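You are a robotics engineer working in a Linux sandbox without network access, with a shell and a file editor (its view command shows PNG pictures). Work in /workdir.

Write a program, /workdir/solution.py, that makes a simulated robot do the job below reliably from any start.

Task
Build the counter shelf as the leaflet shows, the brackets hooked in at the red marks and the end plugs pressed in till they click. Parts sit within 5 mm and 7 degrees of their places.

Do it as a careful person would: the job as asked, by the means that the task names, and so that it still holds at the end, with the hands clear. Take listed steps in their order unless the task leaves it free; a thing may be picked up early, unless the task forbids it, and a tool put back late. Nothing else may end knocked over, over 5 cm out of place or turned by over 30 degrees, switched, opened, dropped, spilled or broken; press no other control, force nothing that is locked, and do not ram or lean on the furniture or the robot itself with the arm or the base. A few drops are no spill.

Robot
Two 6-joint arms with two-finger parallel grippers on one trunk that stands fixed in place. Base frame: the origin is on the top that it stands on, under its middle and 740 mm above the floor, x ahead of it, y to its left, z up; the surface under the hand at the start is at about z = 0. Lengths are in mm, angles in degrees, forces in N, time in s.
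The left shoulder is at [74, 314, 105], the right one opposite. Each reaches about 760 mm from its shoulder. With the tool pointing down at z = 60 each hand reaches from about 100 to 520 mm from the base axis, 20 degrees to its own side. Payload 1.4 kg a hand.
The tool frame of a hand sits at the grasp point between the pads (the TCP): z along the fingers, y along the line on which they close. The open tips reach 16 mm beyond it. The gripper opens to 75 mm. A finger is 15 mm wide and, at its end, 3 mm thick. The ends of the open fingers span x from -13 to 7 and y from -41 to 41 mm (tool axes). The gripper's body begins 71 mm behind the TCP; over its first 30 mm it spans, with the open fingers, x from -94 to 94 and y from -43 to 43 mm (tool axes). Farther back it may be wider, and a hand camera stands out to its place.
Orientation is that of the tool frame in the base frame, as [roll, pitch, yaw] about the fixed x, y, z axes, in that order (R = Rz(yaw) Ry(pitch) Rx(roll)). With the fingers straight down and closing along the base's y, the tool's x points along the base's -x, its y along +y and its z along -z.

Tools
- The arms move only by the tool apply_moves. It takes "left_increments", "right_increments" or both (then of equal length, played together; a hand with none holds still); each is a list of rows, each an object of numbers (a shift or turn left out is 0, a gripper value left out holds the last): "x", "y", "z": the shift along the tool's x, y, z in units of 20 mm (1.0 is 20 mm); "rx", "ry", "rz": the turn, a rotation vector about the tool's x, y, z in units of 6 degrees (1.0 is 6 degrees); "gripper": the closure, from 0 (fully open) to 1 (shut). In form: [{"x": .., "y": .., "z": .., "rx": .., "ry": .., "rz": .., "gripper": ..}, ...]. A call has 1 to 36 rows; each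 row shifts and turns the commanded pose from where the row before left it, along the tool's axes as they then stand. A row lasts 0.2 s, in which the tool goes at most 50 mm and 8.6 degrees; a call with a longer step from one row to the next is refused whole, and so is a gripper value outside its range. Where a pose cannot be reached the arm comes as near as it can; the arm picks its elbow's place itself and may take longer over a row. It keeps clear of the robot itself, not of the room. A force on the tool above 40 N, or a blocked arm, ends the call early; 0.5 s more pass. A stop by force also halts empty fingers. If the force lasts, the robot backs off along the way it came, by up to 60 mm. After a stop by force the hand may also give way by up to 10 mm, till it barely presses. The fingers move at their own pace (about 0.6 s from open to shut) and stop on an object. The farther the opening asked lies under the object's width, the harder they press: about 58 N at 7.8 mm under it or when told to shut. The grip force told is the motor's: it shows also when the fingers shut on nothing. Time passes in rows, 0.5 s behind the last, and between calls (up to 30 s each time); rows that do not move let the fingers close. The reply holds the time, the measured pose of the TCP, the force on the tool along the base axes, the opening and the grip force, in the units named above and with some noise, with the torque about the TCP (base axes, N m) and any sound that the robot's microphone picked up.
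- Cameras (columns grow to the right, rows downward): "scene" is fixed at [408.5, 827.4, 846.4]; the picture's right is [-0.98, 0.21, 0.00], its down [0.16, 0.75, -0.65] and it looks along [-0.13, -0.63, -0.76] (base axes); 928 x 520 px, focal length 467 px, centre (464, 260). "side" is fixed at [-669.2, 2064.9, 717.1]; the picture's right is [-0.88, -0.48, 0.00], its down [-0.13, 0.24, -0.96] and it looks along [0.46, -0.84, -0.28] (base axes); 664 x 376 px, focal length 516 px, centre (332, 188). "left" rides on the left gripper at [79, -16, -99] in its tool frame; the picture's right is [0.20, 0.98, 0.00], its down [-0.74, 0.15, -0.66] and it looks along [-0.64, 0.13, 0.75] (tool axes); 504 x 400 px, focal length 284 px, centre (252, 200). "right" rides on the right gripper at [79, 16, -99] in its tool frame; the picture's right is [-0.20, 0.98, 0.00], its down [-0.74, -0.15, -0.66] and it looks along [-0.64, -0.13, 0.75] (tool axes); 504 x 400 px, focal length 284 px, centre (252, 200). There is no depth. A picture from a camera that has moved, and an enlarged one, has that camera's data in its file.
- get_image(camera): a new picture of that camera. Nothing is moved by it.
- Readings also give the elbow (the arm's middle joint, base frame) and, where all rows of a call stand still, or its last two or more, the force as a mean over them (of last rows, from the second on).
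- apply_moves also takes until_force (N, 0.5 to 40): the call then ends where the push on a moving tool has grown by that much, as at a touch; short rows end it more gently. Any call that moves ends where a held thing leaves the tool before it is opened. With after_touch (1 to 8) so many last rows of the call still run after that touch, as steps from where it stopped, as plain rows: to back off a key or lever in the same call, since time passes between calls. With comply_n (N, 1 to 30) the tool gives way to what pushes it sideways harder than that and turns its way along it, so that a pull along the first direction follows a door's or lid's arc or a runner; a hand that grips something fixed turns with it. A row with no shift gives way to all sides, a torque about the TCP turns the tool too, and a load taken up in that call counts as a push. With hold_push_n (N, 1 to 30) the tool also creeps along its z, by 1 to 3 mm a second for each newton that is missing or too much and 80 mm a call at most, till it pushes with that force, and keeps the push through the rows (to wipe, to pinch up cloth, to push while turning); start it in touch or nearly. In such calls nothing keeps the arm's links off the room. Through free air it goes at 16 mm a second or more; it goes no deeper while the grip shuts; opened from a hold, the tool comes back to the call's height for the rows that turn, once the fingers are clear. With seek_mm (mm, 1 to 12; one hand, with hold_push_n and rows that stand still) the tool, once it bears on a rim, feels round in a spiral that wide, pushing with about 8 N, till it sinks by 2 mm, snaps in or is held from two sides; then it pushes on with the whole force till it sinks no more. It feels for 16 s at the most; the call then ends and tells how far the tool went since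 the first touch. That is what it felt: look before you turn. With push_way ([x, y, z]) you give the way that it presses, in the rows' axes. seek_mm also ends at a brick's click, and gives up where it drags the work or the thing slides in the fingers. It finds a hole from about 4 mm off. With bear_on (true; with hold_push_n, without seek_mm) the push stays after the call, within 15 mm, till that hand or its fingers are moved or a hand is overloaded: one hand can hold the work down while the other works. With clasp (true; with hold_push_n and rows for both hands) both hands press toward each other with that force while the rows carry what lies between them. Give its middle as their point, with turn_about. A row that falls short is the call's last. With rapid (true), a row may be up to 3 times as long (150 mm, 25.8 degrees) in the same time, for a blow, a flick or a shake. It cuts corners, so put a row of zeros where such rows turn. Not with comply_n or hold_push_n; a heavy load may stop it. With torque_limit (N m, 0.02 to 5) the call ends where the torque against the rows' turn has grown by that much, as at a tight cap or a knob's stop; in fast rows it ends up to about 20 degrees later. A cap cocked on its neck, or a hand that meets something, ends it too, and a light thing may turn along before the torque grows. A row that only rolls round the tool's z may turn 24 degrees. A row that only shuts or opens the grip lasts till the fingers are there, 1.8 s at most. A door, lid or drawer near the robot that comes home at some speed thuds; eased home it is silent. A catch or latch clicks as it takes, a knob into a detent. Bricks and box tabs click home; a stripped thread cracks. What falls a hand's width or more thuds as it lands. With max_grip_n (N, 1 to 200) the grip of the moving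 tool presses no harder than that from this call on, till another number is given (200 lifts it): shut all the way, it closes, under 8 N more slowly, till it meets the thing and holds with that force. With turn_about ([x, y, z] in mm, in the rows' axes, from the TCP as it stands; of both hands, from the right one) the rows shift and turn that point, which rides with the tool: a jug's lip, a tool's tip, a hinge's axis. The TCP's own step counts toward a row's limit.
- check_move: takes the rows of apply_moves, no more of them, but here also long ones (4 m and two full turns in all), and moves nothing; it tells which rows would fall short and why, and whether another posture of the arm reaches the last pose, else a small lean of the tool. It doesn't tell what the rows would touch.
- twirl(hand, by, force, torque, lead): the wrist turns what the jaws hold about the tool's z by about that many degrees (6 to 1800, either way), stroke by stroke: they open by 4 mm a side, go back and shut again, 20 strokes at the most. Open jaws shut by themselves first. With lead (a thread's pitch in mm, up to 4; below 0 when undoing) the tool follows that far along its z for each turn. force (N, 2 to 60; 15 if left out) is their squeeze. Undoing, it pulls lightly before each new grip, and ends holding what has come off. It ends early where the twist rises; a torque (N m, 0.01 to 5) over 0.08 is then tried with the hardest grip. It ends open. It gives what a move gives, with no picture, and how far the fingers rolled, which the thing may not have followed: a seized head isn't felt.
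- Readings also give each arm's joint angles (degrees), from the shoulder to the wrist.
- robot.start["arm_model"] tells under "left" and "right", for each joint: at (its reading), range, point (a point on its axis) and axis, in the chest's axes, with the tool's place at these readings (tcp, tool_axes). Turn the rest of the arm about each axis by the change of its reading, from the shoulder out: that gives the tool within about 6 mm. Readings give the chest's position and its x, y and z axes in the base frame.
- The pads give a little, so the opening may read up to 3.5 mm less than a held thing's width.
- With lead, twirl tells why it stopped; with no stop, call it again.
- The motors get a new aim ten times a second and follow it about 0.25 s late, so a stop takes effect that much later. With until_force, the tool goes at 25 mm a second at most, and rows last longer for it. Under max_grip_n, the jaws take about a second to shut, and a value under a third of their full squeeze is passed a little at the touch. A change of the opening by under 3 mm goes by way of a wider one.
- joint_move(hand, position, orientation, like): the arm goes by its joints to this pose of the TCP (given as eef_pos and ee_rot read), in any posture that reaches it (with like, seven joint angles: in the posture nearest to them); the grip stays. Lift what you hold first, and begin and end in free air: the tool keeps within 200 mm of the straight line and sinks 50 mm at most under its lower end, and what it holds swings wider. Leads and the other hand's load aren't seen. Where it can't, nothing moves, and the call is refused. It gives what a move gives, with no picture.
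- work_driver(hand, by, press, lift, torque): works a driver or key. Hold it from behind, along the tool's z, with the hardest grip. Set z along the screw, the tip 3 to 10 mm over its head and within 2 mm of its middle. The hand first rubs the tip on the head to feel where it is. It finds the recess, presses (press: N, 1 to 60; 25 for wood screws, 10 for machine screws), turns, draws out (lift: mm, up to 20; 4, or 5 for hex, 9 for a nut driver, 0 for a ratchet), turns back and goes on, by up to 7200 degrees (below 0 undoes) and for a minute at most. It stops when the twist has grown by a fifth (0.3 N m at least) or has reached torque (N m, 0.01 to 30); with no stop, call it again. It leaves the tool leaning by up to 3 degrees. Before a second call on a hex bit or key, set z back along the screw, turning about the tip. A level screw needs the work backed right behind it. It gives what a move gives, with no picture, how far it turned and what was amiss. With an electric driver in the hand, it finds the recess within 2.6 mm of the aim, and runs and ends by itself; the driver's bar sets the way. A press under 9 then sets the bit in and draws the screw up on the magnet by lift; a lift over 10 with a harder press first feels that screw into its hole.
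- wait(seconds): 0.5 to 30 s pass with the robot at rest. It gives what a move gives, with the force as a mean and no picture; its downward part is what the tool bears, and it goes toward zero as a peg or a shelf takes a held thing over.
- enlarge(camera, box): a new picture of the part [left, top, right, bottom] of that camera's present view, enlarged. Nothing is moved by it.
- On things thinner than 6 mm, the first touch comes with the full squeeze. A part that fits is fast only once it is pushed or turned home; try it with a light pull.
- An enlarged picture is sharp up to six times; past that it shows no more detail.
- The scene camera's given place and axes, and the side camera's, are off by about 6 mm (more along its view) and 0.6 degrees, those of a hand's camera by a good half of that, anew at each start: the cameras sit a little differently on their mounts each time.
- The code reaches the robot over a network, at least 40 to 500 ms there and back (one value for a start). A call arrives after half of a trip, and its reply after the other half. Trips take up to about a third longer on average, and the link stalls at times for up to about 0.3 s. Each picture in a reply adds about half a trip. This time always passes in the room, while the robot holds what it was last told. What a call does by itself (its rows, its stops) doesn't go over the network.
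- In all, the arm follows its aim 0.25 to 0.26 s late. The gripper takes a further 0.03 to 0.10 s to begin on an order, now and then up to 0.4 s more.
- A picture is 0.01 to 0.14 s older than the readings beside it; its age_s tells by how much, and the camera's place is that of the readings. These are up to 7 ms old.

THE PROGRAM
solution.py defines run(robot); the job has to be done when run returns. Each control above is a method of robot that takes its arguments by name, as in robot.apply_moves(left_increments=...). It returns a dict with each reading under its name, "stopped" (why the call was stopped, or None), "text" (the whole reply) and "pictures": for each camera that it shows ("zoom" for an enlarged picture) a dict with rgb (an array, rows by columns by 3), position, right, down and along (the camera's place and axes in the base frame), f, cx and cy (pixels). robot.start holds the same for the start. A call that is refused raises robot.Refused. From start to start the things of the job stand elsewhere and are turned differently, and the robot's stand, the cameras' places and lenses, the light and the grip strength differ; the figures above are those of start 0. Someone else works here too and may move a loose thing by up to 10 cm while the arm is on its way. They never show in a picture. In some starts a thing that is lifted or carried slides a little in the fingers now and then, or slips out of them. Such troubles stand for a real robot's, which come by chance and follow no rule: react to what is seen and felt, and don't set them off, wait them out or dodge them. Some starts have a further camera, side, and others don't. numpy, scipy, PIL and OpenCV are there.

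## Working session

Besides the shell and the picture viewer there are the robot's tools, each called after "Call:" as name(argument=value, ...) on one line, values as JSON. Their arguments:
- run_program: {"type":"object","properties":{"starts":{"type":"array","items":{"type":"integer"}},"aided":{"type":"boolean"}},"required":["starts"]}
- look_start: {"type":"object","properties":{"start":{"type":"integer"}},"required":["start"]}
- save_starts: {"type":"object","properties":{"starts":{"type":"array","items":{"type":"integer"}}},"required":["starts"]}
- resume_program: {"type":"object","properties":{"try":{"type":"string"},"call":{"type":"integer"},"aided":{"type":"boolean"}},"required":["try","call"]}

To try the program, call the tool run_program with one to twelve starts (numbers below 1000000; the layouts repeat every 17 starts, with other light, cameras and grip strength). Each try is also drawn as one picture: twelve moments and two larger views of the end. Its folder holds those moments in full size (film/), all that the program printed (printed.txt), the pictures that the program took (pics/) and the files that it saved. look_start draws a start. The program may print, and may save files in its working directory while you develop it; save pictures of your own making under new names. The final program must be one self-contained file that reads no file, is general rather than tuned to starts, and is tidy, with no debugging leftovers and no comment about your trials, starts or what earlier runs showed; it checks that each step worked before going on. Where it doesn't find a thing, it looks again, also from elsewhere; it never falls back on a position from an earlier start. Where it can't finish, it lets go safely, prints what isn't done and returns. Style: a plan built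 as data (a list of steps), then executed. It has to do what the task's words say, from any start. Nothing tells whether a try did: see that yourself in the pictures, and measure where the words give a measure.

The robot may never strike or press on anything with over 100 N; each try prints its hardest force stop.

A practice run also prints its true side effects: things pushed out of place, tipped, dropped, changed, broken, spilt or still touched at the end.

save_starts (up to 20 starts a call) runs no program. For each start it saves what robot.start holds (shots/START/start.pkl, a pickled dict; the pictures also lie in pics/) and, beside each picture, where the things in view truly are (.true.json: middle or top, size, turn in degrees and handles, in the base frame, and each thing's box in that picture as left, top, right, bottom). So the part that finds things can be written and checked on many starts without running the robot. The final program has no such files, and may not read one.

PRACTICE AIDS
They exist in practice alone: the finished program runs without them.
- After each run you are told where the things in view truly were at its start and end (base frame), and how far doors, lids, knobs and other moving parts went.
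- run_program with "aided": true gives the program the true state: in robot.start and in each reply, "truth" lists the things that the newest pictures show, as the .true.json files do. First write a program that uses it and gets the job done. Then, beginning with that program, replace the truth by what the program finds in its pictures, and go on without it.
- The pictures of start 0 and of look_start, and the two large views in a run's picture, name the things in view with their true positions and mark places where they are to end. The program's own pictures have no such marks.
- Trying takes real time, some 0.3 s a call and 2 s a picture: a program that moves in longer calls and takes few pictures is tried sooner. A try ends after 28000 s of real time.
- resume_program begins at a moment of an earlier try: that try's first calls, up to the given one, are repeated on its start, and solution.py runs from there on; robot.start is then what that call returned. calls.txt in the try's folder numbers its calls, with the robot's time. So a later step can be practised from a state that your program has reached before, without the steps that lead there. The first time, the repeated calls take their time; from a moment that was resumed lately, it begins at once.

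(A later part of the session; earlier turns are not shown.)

Call:
run_program(starts=[170,171,172,173,174,175,176,177,178,179,181,182])

```text
start 170: the program ran to its end; ended at 1992 s after 1115 calls; force stops 0; side effects: none; picture: runs/036_start170/film.png
truly, at the start (base frame, mm): shelf plinth middle [273.0, 176.0, 35.0], turned -91.0 degrees; slotted upright middle [381.0, 430.0, 28.0], turned -90.0 degrees; hook bracket middle [313.0, 483.0, 35.0], turned -90.0 degrees; hook bracket middle [468.0, 483.0, 35.0], turned -90.0 degrees; shelf board middle [381.0, 589.0, 56.0], turned -180.0 degrees; front rail middle [344.0, 556.0, 14.0], turned -177.0 degrees; slotted upright middle [378.0, -95.0, 28.0], turned -89.0 degrees; hook bracket middle [310.0, -148.0, 35.0], turned -89.0 degrees; hook bracket middle [465.0, -147.0, 35.0], turned -89.0 degrees; shelf board middle [377.0, -254.0, 56.0], turned 0.0 degrees; front rail middle [399.0, -197.0, 24.0], turned 1.0 degrees; end plug middle [115.0, 515.0, 12.0], turned -132.0 degrees; end plug middle [81.0, -97.0, 12.0], turned 3.0 degrees; shelf parts tray middle [379.0, -173.0, 21.0], turned -89.0 degrees; shelf parts tray middle [381.0, 508.0, 21.0], turned -90.0 degrees; teal t-shirt middle [161.0, -569.0, 44.0], its own corners (two of the hem, then the upper outer ends) [[173.0, -638.0, 1.0], [169.0, -428.0, 9.0], [222.0, -515.0, 1.0], [212.0, -554.0, 1.0]], the middle of its top edge [234.0, -499.0, 1.0], 14% lying open
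truly, at the end (base frame, mm): shelf plinth middle [319.0, 118.0, 35.0], turned -91.0 degrees; slotted upright middle [374.0, 238.0, 158.0], turned -91.0 degrees; hook bracket middle [312.0, -2.0, 226.0], turned -91.0 degrees; hook bracket middle [316.0, 239.0, 98.0], turned -91.0 degrees; shelf board middle [314.0, 119.0, 120.0], turned -91.0 degrees; front rail middle [271.0, 115.0, 260.0], turned 90.0 degrees; slotted upright middle [371.0, -3.0, 158.0], turned -91.0 degrees; hook bracket middle [313.0, -2.0, 98.0], turned -91.0 degrees; hook bracket middle [314.0, 238.0, 226.0], turned -91.0 degrees; shelf board middle [309.0, 116.0, 247.0], turned -90.0 degrees; front rail middle [276.0, 120.0, 132.0], turned 88.0 degrees; end plug middle [369.0, -3.0, 300.0], turned -92.0 degrees; end plug middle [372.0, 238.0, 300.0], turned -91.0 degrees; teal t-shirt middle [161.0, -569.0, 44.0], its own corners (two of the hem, then the upper outer ends) [[173.0, -638.0, 1.0], [169.0, -428.0, 9.0], [222.0, -515.0, 1.0], [212.0, -554.0, 1.0]], the middle of its top edge [234.0, -499.0, 1.0], 14% lying open; shelf parts tray middle [381.0, 508.0, 21.0], turned -90.0 degrees
The shelf is built.

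start 171: the program ran to its end; ended at 2618 s after 1488 calls; force stops 0; side effects: none; picture: runs/036_start171/film.png
truly, at the start (base frame, mm): shelf plinth middle [221.0, 68.0, 35.0], turned 95.0 degrees; slotted upright middle [381.0, 330.0, 28.0], turned -90.0 degrees; hook bracket middle [313.0, 383.0, 35.0], turned -90.0 degrees; hook bracket middle [576.0, 446.0, 7.0], turned -23.0 degrees; shelf board middle [381.0, 490.0, 56.0], turned 180.0 degrees; front rail middle [401.0, 433.0, 24.0], turned 0.0 degrees; slotted upright middle [381.0, -190.0, 28.0], turned -90.0 degrees; hook bracket middle [313.0, -243.0, 35.0], turned -90.0 degrees; hook bracket middle [468.0, -243.0, 35.0], turned -90.0 degrees; shelf board middle [381.0, -350.0, 56.0], turned 0.0 degrees; front rail middle [401.0, -293.0, 24.0], turned 0.0 degrees; end plug middle [384.0, 586.0, 12.0], turned -165.0 degrees; end plug middle [376.0, -422.0, 12.0], turned 41.0 degrees; shelf parts tray middle [381.0, -268.0, 21.0], turned -90.0 degrees; shelf parts tray middle [381.0, 408.0, 21.0], turned -90.0 degrees; counter shelf leaflet middle [511.0, 72.0, 133.0], turned -90.0 degrees
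truly, at the end (base frame, mm): shelf plinth middle [319.0, 24.0, 35.0], turned -90.0 degrees; slotted upright middle [372.0, 144.0, 158.0], turned -90.0 degrees; hook bracket middle [314.0, 145.0, 98.0], turned -90.0 degrees; hook bracket middle [313.0, -97.0, 226.0], turned -90.0 degrees; shelf board middle [309.0, 26.0, 247.0], turned -90.0 degrees; front rail middle [271.0, 26.0, 260.0], turned -90.0 degrees; slotted upright middle [373.0, -96.0, 158.0], turned -90.0 degrees; hook bracket middle [315.0, -97.0, 98.0], turned -90.0 degrees; hook bracket middle [312.0, 144.0, 226.0], turned -90.0 degrees; shelf board middle [313.0, 24.0, 120.0], turned -90.0 degrees; front rail middle [273.0, 24.0, 132.0], turned 90.0 degrees; end plug middle [371.0, -96.0, 300.0], turned -90.0 degrees; end plug middle [370.0, 144.0, 300.0], turned 90.0 degrees; shelf parts tray middle [381.0, 408.0, 21.0], turned -90.0 degrees; shelf parts tray middle [395.0, -268.0, 21.0], turned -91.0 degrees; teal t-shirt middle [161.0, -669.0, 44.0], its own corners (two of the hem, then the upper outer ends) [[173.0, -738.0, 1.0], [169.0, -528.0, 9.0], [222.0, -615.0, 1.0], [212.0, -654.0, 1.0]], the middle of its top edge [234.0, -599.0, 1.0], 14% lying open
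The shelf is built.

start 172: the program ran to its end; ended at 1385 s after 998 calls; force stops 0; side effects: none; picture: runs/036_start172/film.png
truly, at the start (base frame, mm): shelf plinth middle [241.0, 71.0, 35.0], turned -70.0 degrees; slotted upright middle [381.0, 330.0, 28.0], turned -90.0 degrees; hook bracket middle [313.0, 383.0, 35.0], turned -90.0 degrees; hook bracket middle [468.0, 383.0, 35.0], turned -90.0 degrees; shelf board middle [381.0, 490.0, 56.0], turned -180.0 degrees; front rail middle [401.0, 433.0, 24.0], turned 0.0 degrees; slotted upright middle [381.0, -190.0, 28.0], turned -90.0 degrees; hook bracket middle [303.0, -238.0, 33.0], turned 74.0 degrees; hook bracket middle [484.0, -243.0, 21.0], turned 90.0 degrees; shelf board middle [381.0, -350.0, 56.0], turned 0.0 degrees; front rail middle [401.0, -293.0, 24.0], turned 0.0 degrees; end plug middle [297.0, 581.0, 12.0], turned 74.0 degrees; end plug middle [104.0, -189.0, 12.0], turned -43.0 degrees; shelf parts tray middle [381.0, -268.0, 21.0], turned -90.0 degrees; shelf parts tray middle [381.0, 408.0, 21.0], turned -90.0 degrees; counter shelf leaflet middle [511.0, 70.0, 133.0], turned -90.0 degrees
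truly, at the end (base frame, mm): shelf plinth middle [325.0, 25.0, 35.0], turned -90.0 degrees; slotted upright middle [378.0, 145.0, 158.0], turned -90.0 degrees; hook bracket middle [321.0, 146.0, 98.0], turned -90.0 degrees; hook bracket middle [320.0, -95.0, 98.0], turned -90.0 degrees; shelf board middle [317.0, 26.0, 247.0], turned -90.0 degrees; front rail middle [278.0, 24.0, 260.0], turned -90.0 degrees; slotted upright middle [378.0, -95.0, 158.0], turned -90.0 degrees; hook bracket middle [319.0, -95.0, 226.0], turned -90.0 degrees; hook bracket middle [319.0, 146.0, 226.0], turned -90.0 degrees; shelf board middle [319.0, 24.0, 120.0], turned -90.0 degrees; front rail middle [281.0, 25.0, 132.0], turned 90.0 degrees; end plug middle [376.0, 145.0, 300.0], turned 90.0 degrees; end plug middle [376.0, -95.0, 300.0], turned -90.0 degrees; shelf parts tray middle [381.0, 408.0, 21.0], turned -90.0 degrees; shelf parts tray middle [381.0, -268.0, 21.0], turned -90.0 degrees; teal t-shirt middle [161.0, -669.0, 44.0], its own corners (two of the hem, then the upper outer ends) [[173.0, -738.0, 1.0], [169.0, -528.0, 9.0], [222.0, -615.0, 1.0], [212.0, -654.0, 1.0]], the middle of its top edge [234.0, -599.0, 1.0], 14% lying open
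The shelf is built.

start 173: the program ran to its end; ended at 1427 s after 1010 calls; force stops 0; side effects: none; picture: runs/036_start173/film.png
truly, at the start (base frame, mm): shelf plinth middle [303.0, 22.0, 35.0], turned -93.0 degrees; slotted upright middle [381.0, 280.0, 28.0], turned -90.0 degrees; hook bracket middle [313.0, 333.0, 35.0], turned -90.0 degrees; hook bracket middle [468.0, 333.0, 35.0], turned -90.0 degrees; shelf board middle [381.0, 440.0, 56.0], turned -180.0 degrees; front rail middle [401.0, 383.0, 24.0], turned 0.0 degrees; slotted upright middle [386.0, -245.0, 28.0], turned -92.0 degrees; hook bracket middle [316.0, -296.0, 35.0], turned -92.0 degrees; hook bracket middle [449.0, -288.0, 32.0], turned 82.0 degrees; shelf board middle [380.0, -405.0, 56.0], turned -2.0 degrees; front rail middle [354.0, -467.0, 6.0], turned 171.0 degrees; end plug middle [246.0, 387.0, 20.0], turned -90.0 degrees; end plug middle [276.0, -335.0, 20.0], turned -22.0 degrees; shelf parts tray middle [383.0, -323.0, 21.0], turned -92.0 degrees; shelf parts tray middle [381.0, 358.0, 21.0], turned -90.0 degrees; counter shelf leaflet middle [511.0, 20.0, 133.0], turned -90.0 degrees
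truly, at the end (base frame, mm): shelf plinth middle [324.0, -6.0, 35.0], turned -91.0 degrees; slotted upright middle [380.0, 113.0, 158.0], turned -91.0 degrees; hook bracket middle [322.0, 114.0, 98.0], turned -91.0 degrees; hook bracket middle [320.0, 113.0, 226.0], turned -91.0 degrees; shelf board middle [316.0, -6.0, 248.0], turned -91.0 degrees; front rail middle [277.0, -5.0, 132.0], turned -91.0 degrees; slotted upright middle [374.0, -127.0, 158.0], turned -91.0 degrees; hook bracket middle [316.0, -127.0, 98.0], turned -91.0 degrees; hook bracket middle [314.0, -125.0, 226.0], turned -91.0 degrees; shelf board middle [317.0, -6.0, 119.0], turned -91.0 degrees; front rail middle [278.0, -6.0, 260.0], turned 89.0 degrees; end plug middle [372.0, -127.0, 300.0], turned 88.0 degrees; end plug middle [378.0, 113.0, 300.0], turned 88.0 degrees; shelf parts tray middle [383.0, -323.0, 21.0], turned -92.0 degrees; shelf parts tray middle [381.0, 358.0, 21.0], turned -90.0 degrees
The shelf is built.

start 174: the program ran to its end; ended at 1682 s after 1253 calls; force stops 1, the hardest at 46 N; side effects: none; picture: runs/036_start174/film.png
truly, at the start (base frame, mm): shelf plinth middle [274.0, 193.0, 35.0], turned -103.0 degrees; slotted upright middle [381.0, 430.0, 28.0], turned -90.0 degrees; hook bracket middle [313.0, 483.0, 35.0], turned -90.0 degrees; hook bracket middle [468.0, 483.0, 35.0], turned -90.0 degrees; shelf board middle [381.0, 590.0, 56.0], turned -180.0 degrees; front rail middle [401.0, 533.0, 24.0], turned 0.0 degrees; slotted upright middle [385.0, -108.0, 28.0], turned -91.0 degrees; hook bracket middle [317.0, -160.0, 35.0], turned -91.0 degrees; hook bracket middle [472.0, -161.0, 35.0], turned -91.0 degrees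; shelf board middle [384.0, -267.0, 56.0], turned -1.0 degrees; front rail middle [404.0, -211.0, 24.0], turned -1.0 degrees; end plug middle [286.0, 638.0, 12.0], turned -104.0 degrees; end plug middle [140.0, -259.0, 12.0], turned -69.0 degrees; shelf parts tray middle [385.0, -186.0, 21.0], turned -91.0 degrees; shelf parts tray middle [381.0, 508.0, 21.0], turned -90.0 degrees; teal t-shirt middle [161.0, -569.0, 44.0], its own corners (two of the hem, then the upper outer ends) [[173.0, -638.0, 1.0], [169.0, -428.0, 9.0], [222.0, -515.0, 1.0], [212.0, -554.0, 1.0]], the middle of its top edge [234.0, -499.0, 1.0], 14% lying open
truly, at the end (base frame, mm): shelf plinth middle [321.0, 119.0, 35.0], turned -90.0 degrees; slotted upright middle [375.0, -1.0, 158.0], turned -90.0 degrees; hook bracket middle [317.0, 240.0, 98.0], turned -90.0 degrees; hook bracket middle [315.0, 239.0, 226.0], turned -90.0 degrees; shelf board middle [311.0, 117.0, 247.0], turned -90.0 degrees; front rail middle [273.0, 116.0, 260.0], turned -90.0 degrees; slotted upright middle [375.0, 239.0, 158.0], turned -90.0 degrees; hook bracket middle [317.0, -2.0, 98.0], turned -90.0 degrees; hook bracket middle [315.0, -1.0, 226.0], turned -90.0 degrees; shelf board middle [316.0, 116.0, 120.0], turned -90.0 degrees; front rail middle [277.0, 116.0, 132.0], turned 90.0 degrees; end plug middle [373.0, 239.0, 300.0], turned -90.0 degrees; end plug middle [134.0, -125.0, 13.0], turned 176.0 degrees; teal t-shirt middle [161.0, -569.0, 44.0], its own corners (two of the hem, then the upper outer ends) [[173.0, -638.0, 1.0], [169.0, -428.0, 9.0], [222.0, -515.0, 1.0], [212.0, -554.0, 1.0]], the middle of its top edge [234.0, -499.0, 1.0], 14% lying open; shelf parts tray middle [366.0, 505.0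, 21.0], turned -99.0 degrees; shelf parts tray middle [385.0, -186.0, 21.0], turned -91.0 degrees
Not done: right plug.

start 175: the program ran to its end; ended at 2073 s after 1094 calls; force stops 0; side effects: none; picture: runs/036_start175/film.png
truly, at the start (base frame, mm): shelf plinth middle [250.0, 97.0, 35.0], turned 79.0 degrees; slotted upright middle [382.0, 336.0, 28.0], turned -92.0 degrees; hook bracket middle [315.0, 391.0, 35.0], turned -92.0 degrees; hook bracket middle [581.0, 406.0, 13.0], turned -177.0 degrees; shelf board middle [387.0, 495.0, 56.0], turned 178.0 degrees; front rail middle [405.0, 438.0, 24.0], turned -2.0 degrees; slotted upright middle [381.0, -190.0, 28.0], turned -90.0 degrees; hook bracket middle [313.0, -243.0, 35.0], turned -90.0 degrees; hook bracket middle [586.0, -236.0, 7.0], turned 7.0 degrees; shelf board middle [381.0, -350.0, 56.0], turned 0.0 degrees; front rail middle [401.0, -293.0, 24.0], turned 0.0 degrees; end plug middle [250.0, 447.0, 20.0], turned -92.0 degrees; end plug middle [353.0, -413.0, 12.0], turned 166.0 degrees; shelf parts tray middle [381.0, -268.0, 21.0], turned -90.0 degrees; shelf parts tray middle [384.0, 414.0, 21.0], turned -92.0 degrees; counter shelf leaflet middle [511.0, 70.0, 133.0], turned -90.0 degrees
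truly, at the end (base frame, mm): shelf plinth middle [323.0, 23.0, 35.0], turned -90.0 degrees; slotted upright middle [377.0, 143.0, 158.0], turned -90.0 degrees; hook bracket middle [320.0, 144.0, 98.0], turned -90.0 degrees; hook bracket middle [317.0, -97.0, 226.0], turned -90.0 degrees; shelf board middle [318.0, 22.0, 120.0], turned -90.0 degrees; front rail middle [278.0, 22.0, 260.0], turned -90.0 degrees; slotted upright middle [376.0, -97.0, 158.0], turned -90.0 degrees; hook bracket middle [319.0, -98.0, 98.0], turned -90.0 degrees; hook bracket middle [318.0, 142.0, 226.0], turned -90.0 degrees; shelf board middle [317.0, 22.0, 248.0], turned -90.0 degrees; front rail middle [280.0, 22.0, 132.0], turned 90.0 degrees; end plug middle [375.0, 143.0, 300.0], turned -91.0 degrees; end plug middle [374.0, -97.0, 302.0], turned -90.0 degrees; shelf parts tray middle [384.0, 414.0, 21.0], turned -92.0 degrees; shelf parts tray middle [379.0, -268.0, 21.0], turned -90.0 degrees; teal t-shirt middle [161.0, -669.0, 44.0], its own corners (two of the hem, then the upper outer ends) [[173.0, -738.0, 1.0], [169.0, -528.0, 9.0], [222.0, -615.0, 1.0], [212.0, -654.0, 1.0]], the middle of its top edge [234.0, -599.0, 1.0], 14% lying open
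The shelf is built.

start 176: the program ran to its end; ended at 2624 s after 1471 calls; force stops 0; side effects: none; picture: runs/036_start176/film.png
truly, at the start (base frame, mm): shelf plinth middle [273.0, 39.0, 35.0], turned 102.0 degrees; slotted upright middle [381.0, 330.0, 28.0], turned -90.0 degrees; hook bracket middle [313.0, 383.0, 35.0], turned -90.0 degrees; hook bracket middle [603.0, 403.0, 7.0], turned 4.0 degrees; shelf board middle [381.0, 490.0, 56.0], turned 180.0 degrees; front rail middle [401.0, 433.0, 24.0], turned 0.0 degrees; slotted upright middle [381.0, -190.0, 28.0], turned -90.0 degrees; hook bracket middle [313.0, -243.0, 35.0], turned -90.0 degrees; hook bracket middle [468.0, -243.0, 35.0], turned -90.0 degrees; shelf board middle [381.0, -350.0, 56.0], turned 0.0 degrees; front rail middle [467.0, -417.0, 6.0], turned -173.0 degrees; end plug middle [322.0, 540.0, 12.0], turned 69.0 degrees; end plug middle [264.0, -310.0, 20.0], turned 142.0 degrees; shelf parts tray middle [381.0, -268.0, 21.0], turned -90.0 degrees; shelf parts tray middle [381.0, 408.0, 21.0], turned -90.0 degrees; counter shelf leaflet middle [508.0, 73.0, 133.0], turned -90.0 degrees
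truly, at the end (base frame, mm): shelf plinth middle [324.0, 28.0, 35.0], turned -90.0 degrees; slotted upright middle [377.0, 148.0, 158.0], turned -90.0 degrees; hook bracket middle [319.0, 149.0, 98.0], turned -90.0 degrees; hook bracket middle [319.0, -92.0, 226.0], turned -90.0 degrees; shelf board middle [317.0, 28.0, 248.0], turned -90.0 degrees; front rail middle [278.0, 28.0, 132.0], turned -90.0 degrees; slotted upright middle [378.0, -92.0, 158.0], turned -90.0 degrees; hook bracket middle [320.0, -92.0, 98.0], turned -90.0 degrees; hook bracket middle [318.0, 147.0, 226.0], turned -90.0 degrees; shelf board middle [317.0, 28.0, 119.0], turned -90.0 degrees; front rail middle [279.0, 27.0, 260.0], turned 91.0 degrees; end plug middle [376.0, -92.0, 300.0], turned -90.0 degrees; end plug middle [375.0, 149.0, 300.0], turned -90.0 degrees; shelf parts tray middle [381.0, 408.0, 21.0], turned -90.0 degrees; shelf parts tray middle [381.0, -268.0, 21.0], turned -90.0 degrees; teal t-shirt middle [161.0, -669.0, 44.0], its own corners (two of the hem, then the upper outer ends) [[173.0, -738.0, 1.0], [169.0, -528.0, 9.0], [222.0, -615.0, 1.0], [212.0, -654.0, 1.0]], the middle of its top edge [234.0, -599.0, 1.0], 14% lying open
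truly, parts that move: door lever turns from 0 (shut) to 40 (open) degrees: -0 at the start, -0 to -0 on the way, -0 at the end
The shelf is built.

start 177: the program ran to its end; ended at 3601 s after 2057 calls; force stops 0; side effects: none; picture: runs/036_start177/film.png
truly, at the start (base frame, mm): shelf plinth middle [296.0, 70.0, 35.0], turned -90.0 degrees; slotted upright middle [381.0, 330.0, 28.0], turned -90.0 degrees; hook bracket middle [313.0, 383.0, 35.0], turned -90.0 degrees; hook bracket middle [468.0, 383.0, 35.0], turned -90.0 degrees; shelf board middle [381.0, 490.0, 56.0], turned -180.0 degrees; front rail middle [401.0, 433.0, 24.0], turned 0.0 degrees; slotted upright middle [379.0, -201.0, 28.0], turned -90.0 degrees; hook bracket middle [353.0, -127.0, 7.0], turned -30.0 degrees; hook bracket middle [466.0, -254.0, 35.0], turned -90.0 degrees; shelf board middle [379.0, -361.0, 56.0], turned 0.0 degrees; front rail middle [399.0, -304.0, 24.0], turned 0.0 degrees; end plug middle [147.0, 396.0, 12.0], turned 160.0 degrees; end plug middle [244.0, -308.0, 20.0], turned -90.0 degrees; shelf parts tray middle [379.0, -279.0, 21.0], turned -90.0 degrees; shelf parts tray middle [381.0, 408.0, 21.0], turned -90.0 degrees; counter shelf leaflet middle [512.0, 70.0, 133.0], turned -90.0 degrees
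truly, at the end (base frame, mm): shelf plinth middle [320.0, -1.0, 42.0], turned -88.0 degrees; slotted upright middle [377.0, -114.0, 170.0], turned -88.0 degrees; hook bracket middle [312.0, 122.0, 99.0], turned -88.0 degrees; hook bracket middle [310.0, 126.0, 227.0], turned -88.0 degrees; shelf board middle [377.0, 500.0, 56.0], turned 177.0 degrees; front rail middle [397.0, 460.0, 18.0], turned -3.0 degrees; slotted upright middle [370.0, 126.0, 160.0], turned -88.0 degrees; hook bracket middle [362.0, -149.0, 7.0], turned -82.0 degrees; shelf board middle [313.0, 2.0, 126.0], turned -88.0 degrees; front rail middle [274.0, 2.0, 139.0], turned 92.0 degrees; end plug middle [147.0, 396.0, 12.0], turned 160.0 degrees; end plug middle [245.0, -314.0, 20.0], turned -89.0 degrees; shelf parts tray middle [376.0, 419.0, 21.0], turned -93.0 degrees; shelf parts tray middle [380.0, -283.0, 21.0], turned -89.0 degrees; teal t-shirt middle [161.0, -669.0, 44.0], its own corners (two of the hem, then the upper outer ends) [[173.0, -738.0, 1.0], [169.0, -528.0, 9.0], [222.0, -615.0, 1.0], [212.0, -654.0, 1.0]], the middle of its top edge [234.0, -599.0, 1.0], 14% lying open

start 178: the program ran to its end; ended at 1793 s after 1214 calls; force stops 0; side effects: none; picture: runs/036_start178/film.png
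truly, at the start (base frame, mm): shelf plinth middle [280.0, 79.0, 35.0], turned -85.0 degrees; slotted upright middle [381.0, 330.0, 28.0], turned -90.0 degrees; hook bracket middle [346.0, 461.0, 21.0], turned 89.0 degrees; hook bracket middle [468.0, 383.0, 35.0], turned -90.0 degrees; shelf board middle [381.0, 490.0, 56.0], turned -180.0 degrees; front rail middle [441.0, 586.0, 6.0], turned 18.0 degrees; slotted upright middle [385.0, -203.0, 28.0], turned -99.0 degrees; hook bracket middle [309.0, -244.0, 35.0], turned -99.0 degrees; hook bracket middle [462.0, -269.0, 35.0], turned -99.0 degrees; shelf board middle [358.0, -360.0, 56.0], turned -9.0 degrees; front rail middle [387.0, -308.0, 24.0], turned -9.0 degrees; end plug middle [203.0, 539.0, 12.0], turned -135.0 degrees; end plug middle [264.0, -387.0, 14.0], turned 66.0 degrees; shelf parts tray middle [372.0, -280.0, 21.0], turned -99.0 degrees; shelf parts tray middle [381.0, 408.0, 21.0], turned -90.0 degrees; counter shelf leaflet middle [511.0, 70.0, 133.0], turned -90.0 degrees
truly, at the end (base frame, mm): shelf plinth middle [319.0, 40.0, 35.0], turned -90.0 degrees; slotted upright middle [372.0, 160.0, 158.0], turned -90.0 degrees; hook bracket middle [312.0, 159.0, 226.0], turned -90.0 degrees; hook bracket middle [314.0, -81.0, 226.0], turned -90.0 degrees; shelf board middle [312.0, 37.0, 119.0], turned -89.0 degrees; front rail middle [271.0, 39.0, 260.0], turned 90.0 degrees; slotted upright middle [373.0, -80.0, 158.0], turned -90.0 degrees; hook bracket middle [314.0, 159.0, 98.0], turned -90.0 degrees; hook bracket middle [316.0, -81.0, 98.0], turned -90.0 degrees; shelf board middle [310.0, 38.0, 247.0], turned -90.0 degrees; front rail middle [273.0, 38.0, 132.0], turned 91.0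 degrees; end plug middle [371.0, -79.0, 302.0], turned -90.0 degrees; end plug middle [370.0, 160.0, 300.0], turned -90.0 degrees; shelf parts tray middle [381.0, 408.0, 21.0], turned -90.0 degrees; shelf parts tray middle [372.0, -280.0, 21.0], turned -99.0 degrees; teal t-shirt middle [161.0, -669.0, 44.0], its own corners (two of the hem, then the upper outer ends) [[173.0, -738.0, 1.0], [169.0, -528.0, 9.0], [222.0, -615.0, 1.0], [212.0, -654.0, 1.0]], the middle of its top edge [234.0, -599.0, 1.0], 14% lying open
truly, parts that move: door lever turns from 0 (shut) to 40 (open) degrees: -0 at the start, -0 to -0 on the way, -0 at the end
The shelf is built.

start 179: the program ran to its end; ended at 2875 s after 1469 calls; force stops 0; side effects: none; picture: runs/036_start179/film.png
truly, at the start (base frame, mm): shelf plinth middle [294.0, 151.0, 35.0], turned -91.0 degrees; slotted upright middle [381.0, 380.0, 28.0], turned -90.0 degrees; hook bracket middle [313.0, 433.0, 35.0], turned -90.0 degrees; hook bracket middle [468.0, 433.0, 35.0], turned -90.0 degrees; shelf board middle [381.0, 540.0, 56.0], turned -180.0 degrees; front rail middle [401.0, 483.0, 24.0], turned 0.0 degrees; slotted upright middle [381.0, -140.0, 28.0], turned -90.0 degrees; hook bracket middle [313.0, -193.0, 35.0], turned -90.0 degrees; hook bracket middle [468.0, -193.0, 35.0], turned -90.0 degrees; shelf board middle [381.0, -300.0, 56.0], turned 0.0 degrees; front rail middle [378.0, -384.0, 6.0], turned -161.0 degrees; end plug middle [238.0, 584.0, 12.0], turned -25.0 degrees; end plug middle [148.0, -229.0, 12.0], turned -107.0 degrees; shelf parts tray middle [381.0, -218.0, 21.0], turned -90.0 degrees; shelf parts tray middle [381.0, 458.0, 21.0],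 turned -90.0 degrees; teal t-shirt middle [161.0, -619.0, 44.0], its own corners (two of the hem, then the upper outer ends) [[173.0, -688.0, 1.0], [169.0, -478.0, 9.0], [222.0, -565.0, 1.0], [212.0, -604.0, 1.0]], the middle of its top edge [234.0, -549.0, 1.0], 14% lying open
truly, at the end (base frame, mm): shelf plinth middle [326.0, 71.0, 35.0], turned -90.0 degrees; slotted upright middle [379.0, -49.0, 158.0], turned -90.0 degrees; hook bracket middle [321.0, 190.0, 98.0], turned -90.0 degrees; hook bracket middle [320.0, 190.0, 226.0], turned -90.0 degrees; shelf board middle [318.0, 70.0, 247.0], turned -90.0 degrees; front rail middle [282.0, 67.0, 132.0], turned -90.0 degrees; slotted upright middle [379.0, 191.0, 158.0], turned -90.0 degrees; hook bracket middle [321.0, -50.0, 98.0], turned -90.0 degrees; hook bracket middle [320.0, -48.0, 226.0], turned -90.0 degrees; shelf board middle [321.0, 68.0, 120.0], turned -90.0 degrees; front rail middle [279.0, 70.0, 260.0], turned 90.0 degrees; end plug middle [377.0, -49.0, 302.0], turned -90.0 degrees; end plug middle [377.0, 191.0, 300.0], turned 89.0 degrees; shelf parts tray middle [381.0, 459.0, 21.0], turned -90.0 degrees; teal t-shirt middle [161.0, -619.0, 44.0], its own corners (two of the hem, then the upper outer ends) [[173.0, -688.0, 1.0], [169.0, -478.0, 9.0], [222.0, -565.0, 1.0], [212.0, -604.0, 1.0]], the middle of its top edge [234.0, -549.0, 1.0], 14% lying open; shelf parts tray middle [381.0, -218.0, 21.0], turned -90.0 degrees
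truly, parts that move: door lever turns from 0 (shut) to 40 (open) degrees: -0 at the start, -0 to -0 on the way, -0 at the end
The shelf is built.

start 181: the program ran to its end; ended at 1811 s after 1250 calls; force stops 0; side effects: none; picture: runs/036_start181/film.png
truly, at the start (base frame, mm): shelf plinth middle [239.0, 8.0, 35.0], turned 64.0 degrees; slotted upright middle [381.0, 280.0, 28.0], turned -90.0 degrees; hook bracket middle [313.0, 333.0, 35.0], turned -90.0 degrees; hook bracket middle [468.0, 333.0, 35.0], turned -90.0 degrees; shelf board middle [381.0, 440.0, 56.0], turned -180.0 degrees; front rail middle [441.0, 489.0, 6.0], turned 178.0 degrees; slotted upright middle [374.0, -272.0, 28.0], turned -96.0 degrees; hook bracket middle [301.0, -317.0, 35.0], turned -96.0 degrees; hook bracket middle [455.0, -334.0, 35.0], turned -96.0 degrees; shelf board middle [357.0, -430.0, 56.0], turned -6.0 degrees; front rail middle [421.0, -410.0, 19.0], turned 172.0 degrees; end plug middle [291.0, 552.0, 12.0], turned -94.0 degrees; end plug middle [265.0, -356.0, 20.0], turned -86.0 degrees; shelf parts tray middle [381.0, 358.0, 21.0], turned -90.0 degrees; shelf parts tray middle [366.0, -349.0, 21.0], turned -96.0 degrees; counter shelf leaflet middle [518.0, 7.0, 133.0], turned -88.0 degrees
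truly, at the end (base frame, mm): shelf plinth middle [316.0, 3.0, 35.0], turned -89.0 degrees; slotted upright middle [369.0, 123.0, 158.0], turned -89.0 degrees; hook bracket middle [311.0, 124.0, 98.0], turned -89.0 degrees; hook bracket middle [309.0, 123.0, 226.0], turned -89.0 degrees; shelf board middle [308.0, 3.0, 247.0], turned -89.0 degrees; front rail middle [271.0, 1.0, 132.0], turned 91.0 degrees; slotted upright middle [371.0, -117.0, 158.0], turned -89.0 degrees; hook bracket middle [312.0, -117.0, 226.0], turned -89.0 degrees; hook bracket middle [313.0, -118.0, 98.0], turned -89.0 degrees; shelf board middle [309.0, 2.0, 119.0], turned -89.0 degrees; front rail middle [270.0, 1.0, 260.0], turned -89.0 degrees; end plug middle [367.0, 123.0, 300.0], turned -88.0 degrees; end plug middle [369.0, -117.0, 300.0], turned -88.0 degrees; shelf parts tray middle [366.0, -349.0, 21.0], turned -96.0 degrees; shelf parts tray middle [381.0, 358.0, 21.0], turned -90.0 degrees
truly, parts that move: door lever turns from 0 (shut) to 40 (open) degrees: -0 at the start, -0 to -0 on the way, -0 at the end
The shelf is built.

start 182: the program ran to its end; ended at 1447 s after 979 calls; force stops 0; side effects: none; picture: runs/036_start182/film.png
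truly, at the start (base frame, mm): shelf plinth middle [276.0, 101.0, 35.0], turned -92.0 degrees; slotted upright middle [391.0, 385.0, 28.0], turned -89.0 degrees; hook bracket middle [333.0, 331.0, 13.0], turned -94.0 degrees; hook bracket middle [477.0, 440.0, 35.0], turned -89.0 degrees; shelf board middle [388.0, 545.0, 56.0], turned -179.0 degrees; front rail middle [409.0, 489.0, 24.0], turned 1.0 degrees; slotted upright middle [381.0, -140.0, 28.0], turned -90.0 degrees; hook bracket middle [313.0, -193.0, 35.0], turned -90.0 degrees; hook bracket middle [468.0, -193.0, 35.0], turned -90.0 degrees; shelf board middle [381.0, -300.0, 56.0], turned 0.0 degrees; front rail middle [401.0, -243.0, 24.0], turned 0.0 degrees; end plug middle [249.0, 469.0, 20.0], turned -178.0 degrees; end plug middle [122.0, -237.0, 12.0], turned -5.0 degrees; shelf parts tray middle [381.0, -218.0, 21.0], turned -90.0 degrees; shelf parts tray middle [389.0, 463.0, 21.0], turned -89.0 degrees; teal t-shirt middle [161.0, -619.0, 44.0], its own corners (two of the hem, then the upper outer ends) [[173.0, -688.0, 1.0], [169.0, -478.0, 9.0], [222.0, -565.0, 1.0], [212.0, -604.0, 1.0]], the middle of its top edge [234.0, -549.0, 1.0], 14% lying open
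truly, at the end (base frame, mm): shelf plinth middle [324.0, 77.0, 35.0], turned -90.0 degrees; slotted upright middle [378.0, 197.0, 158.0], turned -90.0 degrees; hook bracket middle [318.0, 197.0, 226.0], turned -90.0 degrees; hook bracket middle [320.0, 197.0, 98.0], turned -90.0 degrees; shelf board middle [317.0, 76.0, 119.0], turned -90.0 degrees; front rail middle [275.0, 76.0, 260.0], turned 90.0 degrees; slotted upright middle [377.0, -43.0, 158.0], turned -90.0 degrees; hook bracket middle [319.0, -44.0, 98.0], turned -90.0 degrees; hook bracket middle [317.0, -43.0, 226.0], turned -90.0 degrees; shelf board middle [314.0, 76.0, 247.0], turned -90.0 degrees; front rail middle [278.0, 76.0, 132.0], turned 90.0 degrees; end plug middle [376.0, 197.0, 300.0], turned 90.0 degrees; end plug middle [375.0, -43.0, 300.0], turned -90.0 degrees; shelf parts tray middle [389.0, 463.0, 21.0], turned -89.0 degrees; teal t-shirt middle [161.0, -619.0, 44.0], its own corners (two of the hem, then the upper outer ends) [[173.0, -688.0, 1.0], [169.0, -478.0, 9.0], [222.0, -565.0, 1.0], [212.0, -604.0, 1.0]], the middle of its top edge [234.0, -549.0, 1.0], 14% lying open; shelf parts tray middle [381.0, -218.0, 21.0], turned -90.0 degrees
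The shelf is built.
```

```bash
cd /workdir; for s in 175 178 179 172; do echo == $s; sed -n '/===== right plug/,$p' runs/036_start$s/log.txt | grep "press\|SOUND\|final\|in hand" | cut -c1-110; grep -o "^[0-9]* \|heard:.*" runs/036_start$s/text.txt | grep -B1 heard | tr '\n' ' ' | tail -c 300; echo; done; grep -h "END cpu" runs/036*/log.txt
```

```text
== 175
 1999 c1051 in hand [8.5 5.7 6.1 6.5 6.6 3.6 4.6]
 2031 c1071 final [0.3 0.5 0.4] [0.0 0.2 -0.3 1.0 3.1 0.0] True
 2048 c1078 press 6 [-0.2 0.1 4.3] True
 2050 c1080 press 10 [-0.2 0.1 8.3] True
 2053 c1082 press 14 [-0.1 0.2 12.2] True
985  heard: snap -- 1065  heard: snap 
== 178
 1734 c1163 in hand [7.2 4.9 4.7 5.1 1.2 0.6 4.7]
 1760 c1191 final [0.1 0.2 1.2] [0.3 -0.2 -1.2 0.1 0.6 -0.2] True
 1774 c1198 press 6 [0.1 -0.2 4.9] True
 1775 c1200 press 10 [-0.4 1.4 11.6] True
 1776 c1202 press 14 [0.7 0.5 14.0] True
1072  heard: snap -- 1184  heard: snap 
== 179
 1686 c1007 SOUND heard: thud
 1908 c1113 in hand [9.3 8.0 8.0 4.5 4.5 8.0 5.6]
 2810 c1424 in hand [11.1 8.7 8.8 6.6 8.1 8.5 -0.3]
 2837 c1446 final [0.1 0.4 0.8] [0.3 -0.2 -0.8 0.3 -0.0 0.6] True
 2852 c1453 press 6 [0.0 0.8 3.0] True
 2854 c1455 press 10 [0.3 -0.3 9.0] True
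 2856 c1457 press 14 [0.7 -0.1 12.9] True
119  heard: thud | stopped in row 11 (left hand): the held thing left the tool; the commanded pose is now the measured one -- 972  heard: snap -- 1007  heard: thud | stopped in row 24 (left hand): the held thing left the tool; the commanded pose is now the measured one -- 1439  heard: snap 
== 172
 1332 c948 in hand [8.8 6.5 6.5 6.6 6.1 4.2 4.4]
 1355 c975 final [0.0 0.2 0.1] [0.0 -0.1 0.0 0.5 1.1 -0.0] True
 1366 c982 press 6 [-0.8 -0.9 3.1] True
 1368 c984 press 10 [-0.3 0.2 8.5] True
 1370 c986 press 14 [0.2 0.8 11.2] True
840  heard: snap -- 964  heard: snap 
 1990 c1115 END cpu 277.77 MB 373
 2616 c1488 END cpu 389.43 MB 378
 1384 c998 END cpu 192.66 MB 351
 1427 c1010 END cpu 203.20 MB 367
 1681 c1253 END cpu 230.72 MB 343
 2070 c1094 END cpu 241.65 MB 362
 2622 c1471 END cpu 382.35 MB 364
 3601 c2057 END cpu 1303.68 MB 416
 1792 c1214 END cpu 282.92 MB 361
 2873 c1469 END cpu 770.82 MB 406
 1810 c1250 END cpu 236.22 MB 340
 1446 c979 END cpu 168.50 MB 368
```

```bash
cd /workdir; for s in 174 177; do echo == $s; grep "=====\|SURVEY\|why\|drag\|Error\|STOPPED\|feel\|FAILED [a-z]" runs/036_start$s/log.txt | cut -c1-150; done
```

```text
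== 174
   18 c14 ===== plinth 0
   42 c26 SURVEY rounds 3 missing [] cpu 33.02
  160 c79 ===== left upright 0
  274 c162 ===== right upright 0
  354 c228 ===== lower left bracket 0
  430 c293 ===== lower right bracket 0
  501 c351 ===== lower board 0
  566 c394 ===== lower board 1
  635 c443 ===== lower rail 0
  658 c460 ===== lower rail 1
  702 c496 ===== upper left bracket 0
  776 c566 ===== upper right bracket 0
  835 c614 ===== upper board 0
  935 c700 ===== upper rail 0
 1058 c804 ===== left plug 0
 1091 c821    why Lost ['plug'] ['fit_part', 'fetch', 'take', 'pick', 'grip', 'shut_on']
 1096 c827 ===== left plug 1
 1115 c836 SURVEY rounds 2 missing [] cpu 5.71
 1284 c958 ===== right plug 0
 1284 c958 drag right [-0.6 -0.1 -0.8] [138.3 -257.2 10.9] [0.0 -0.0 0.0] [16.6 61.8 0.0]
 1310 c970    why Lost ['plug'] ['fit_part', 'fetch']
 1315 c976 ===== right plug 1
 1324 c984 SURVEY rounds 2 missing [] cpu 5.25
 1421 c1057 FAILED out of the right arm's reach
 1421 c1057    why Barred [''] ['fit_part', 'run', 'prepare', 'line_up', 'hover', 'glide', 'line', 'within_range']
 1427 c1063 ===== right plug 2
 1469 c1101 FAILED right hand would fall short: row 1, 2, 3, 6, 7, 8, 9 (row 1: the arm would meet the robot's body; short by 13.0 mm and 0.0 degrees;
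 1469 c1101    why Barred [''] ['fit_part', 'run', 'approach', 'go', 'play', 'play']
 1472 c1105 ===== right plug 3
 1480 c1112 STOPPED apply_moves stopped in row 7 (right hand): the force on the tool passed its limit at 46 N (the readings are from after the stop); 
 1480 c1112 FAILED stopped in row 7 (right hand): the force on the tool passed its limit at 46 N (the readings are from after the stop); the commanded
 1480 c1112    why Failed [''] ['fit_part', 'run', 'approach', 'go', 'play', 'play']
 1510 c1132 ===== right plug 4
 1520 c1140 SURVEY rounds 2 missing [] cpu 7.75
 1647 c1232    why LinAlgError [''] ['<genexpr>', 'do_step', 'do_step', 'fit_part', 'run', 'prepare', 'line_up', 'look', 'look', 'digest', 'digest', '
    raise LinAlgError("SVD did not converge")
numpy.linalg.LinAlgError: SVD did not converge
== 177
   25 c16 ===== plinth 0
  320 c95 SURVEY rounds 10 missing ['bracket', 'plug'] cpu 237.79
  439 c147 ===== left upright 0
  523 c210    why Lost ['upright'] ['fit_part', 'run', 'release']
  535 c218 ===== left upright 1
  796 c285 SURVEY rounds 9 missing [] cpu 208.38
  918 c344 feel [-0.8 0.7 -0.1 0.6 -0.8 -0.4] [-0.1 0.2 -1.1]
 1032 c422 ===== right upright 0
 1154 c493 feel [-0.4 -1.0 5.8 0.2 -1.3 0.2] [2.1 0.2 -2.0]
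 1184 c515 ===== lower left bracket 0
 1356 c656 feel [-3.0 0.3 -0.4 -0.3 0.6 -0.4] [-1.1 -0.8 0.1]
 1448 c740 FAILED the lower left bracket doesn't go in
 1448 c740    why Failed [''] ['fit_part', 'run']
 1455 c746 ===== lower left bracket 1
 1646 c935 FAILED the lower left bracket doesn't go in
 1646 c935    why Failed [''] ['fit_part', 'run']
 1654 c941 ===== lower left bracket 2
 1694 c969 feel [-6.8 0.5 -2.8 -0.0 1.0 -0.8] [0.3 0.1 -1.3]
 1749 c1016 feel [-6.5 0.6 -2.1 -0.1 1.4 -1.0] [1.3 -0.9 -0.9]
 1797 c1057 feel [-2.2 0.7 -2.9 -0.4 1.0 -0.4] [0.3 -1.0 -1.5]
 1835 c1091 ===== lower right bracket 0
 1929 c1170 ===== lower board 0
 1997 c1220 FAILED out of the right arm's reach
 1997 c1220    why Barred [''] ['fit_part', 'run', 'prepare', 'line_up', 'hover', 'glide', 'line', 'within_range']
 2009 c1226 ===== lower board 1
 2066 c1258 ===== lower board 2
 2319 c1498 FAILED the lower board doesn't go in
 2319 c1498    why Failed [''] ['fit_part', 'run']
 2324 c1504 ===== lower board 3
 2400 c1574 ===== lower rail 0
 2400 c1574 drag left [0.6 0.4 -0.7] [426.9 434.8 32.6] [0.0 -0.0 -0.0] [-193.3 135.4 0.0]
 2442 c1590    why Lost ['rail'] ['fit_part', 'fetch']
 2446 c1596 ===== lower rail 1
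 2475 c1614 SURVEY rounds 3 missing [] cpu 13.66
 2510 c1631 ===== lower rail 2
 2562 c1680 ===== upper left bracket 0
 2639 c1740 ===== upper right bracket 0
 2639 c1740 drag left [0.3 -0.4 -0.8] [520.5 234.1 19.7] [0.0 -0.0 -0.0] [-25.5 25.5 0.0]
 2665 c1754    why Lost ['bracket'] ['fit_part', 'fetch']
 2670 c1760 ===== upper right bracket 1
 2815 c1798 SURVEY rounds 8 missing [] cpu 125.67
 2852 c1802    why Lost ['bracket'] ['fit_part', 'fetch']
 2867 c1806 ===== upper right bracket 2
 3029 c1851 SURVEY rounds 7 missing [] cpu 104.33
 3058 c1855    why Lost ['bracket'] ['fit_part', 'fetch']
 3071 c1859 ===== upper right bracket 3
 3146 c1887 SURVEY rounds 5 missing [] cpu 57.79
 3172 c1891    why Lost ['bracket'] ['fit_part', 'fetch']
 3183 c1895 ===== upper right bracket 4
 3222 c1913 SURVEY rounds 3 missing [] cpu 24.81
 3245 c1917    why Lost ['bracket'] ['fit_part', 'fetch']
 3258 c1921 ===== upper right bracket 5
 3316 c1941 SURVEY rounds 4 missing [] cpu 32.40
 3345 c1951    why Lost ['bracket'] ['fit_part', 'fetch', 'take', 'pick', 'reach_for']
 3350 c1957 ===== upper right bracket 6
 3362 c1965 SURVEY rounds 2 missing [] cpu 10.53
 3375 c1967 drag left [0.4 0.6 -0.7] [503.0 476.0 39.0] [0.0 -0.0 -0.0] [-23.9 2.1 0.0]
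 3400 c1981    why Lost ['bracket'] ['fit_part', 'fetch']
 3413 c1989 ===== upper right bracket 7
 3522 c2025 SURVEY rounds 6 missing [] cpu 74.81
 3551 c2029 drag left [0.3 0.5 -0.8] [459.8 480.4 26.6] [0.0 -0.0 0.0] [-111.6 9.8 0.0]
 3580 c2042    why Lost ['bracket'] ['fit_part', 'fetch']
 3589 c2050 ===== upper right bracket 8
 3601 c2057    why TimeoutError [''] ['<genexpr>', 'do_step', 'do_step', 'complete', 'complete', 'look_from_near', 'shoot', 'view', 'call', 'f']
    t=time.process_time();first=not S.world.things;r=_comp(S,*a,**k);note('SURVEY rounds',S.round+1,'missing',S.missing(),'cpu',time.process_time()-t)
    if ST['clock']>ST.get('cap',3600): raise TimeoutError('cap')
TimeoutError: cap
    if ST['clock']>ST.get('cap',3600): raise TimeoutError('cap')
TimeoutError: cap
```

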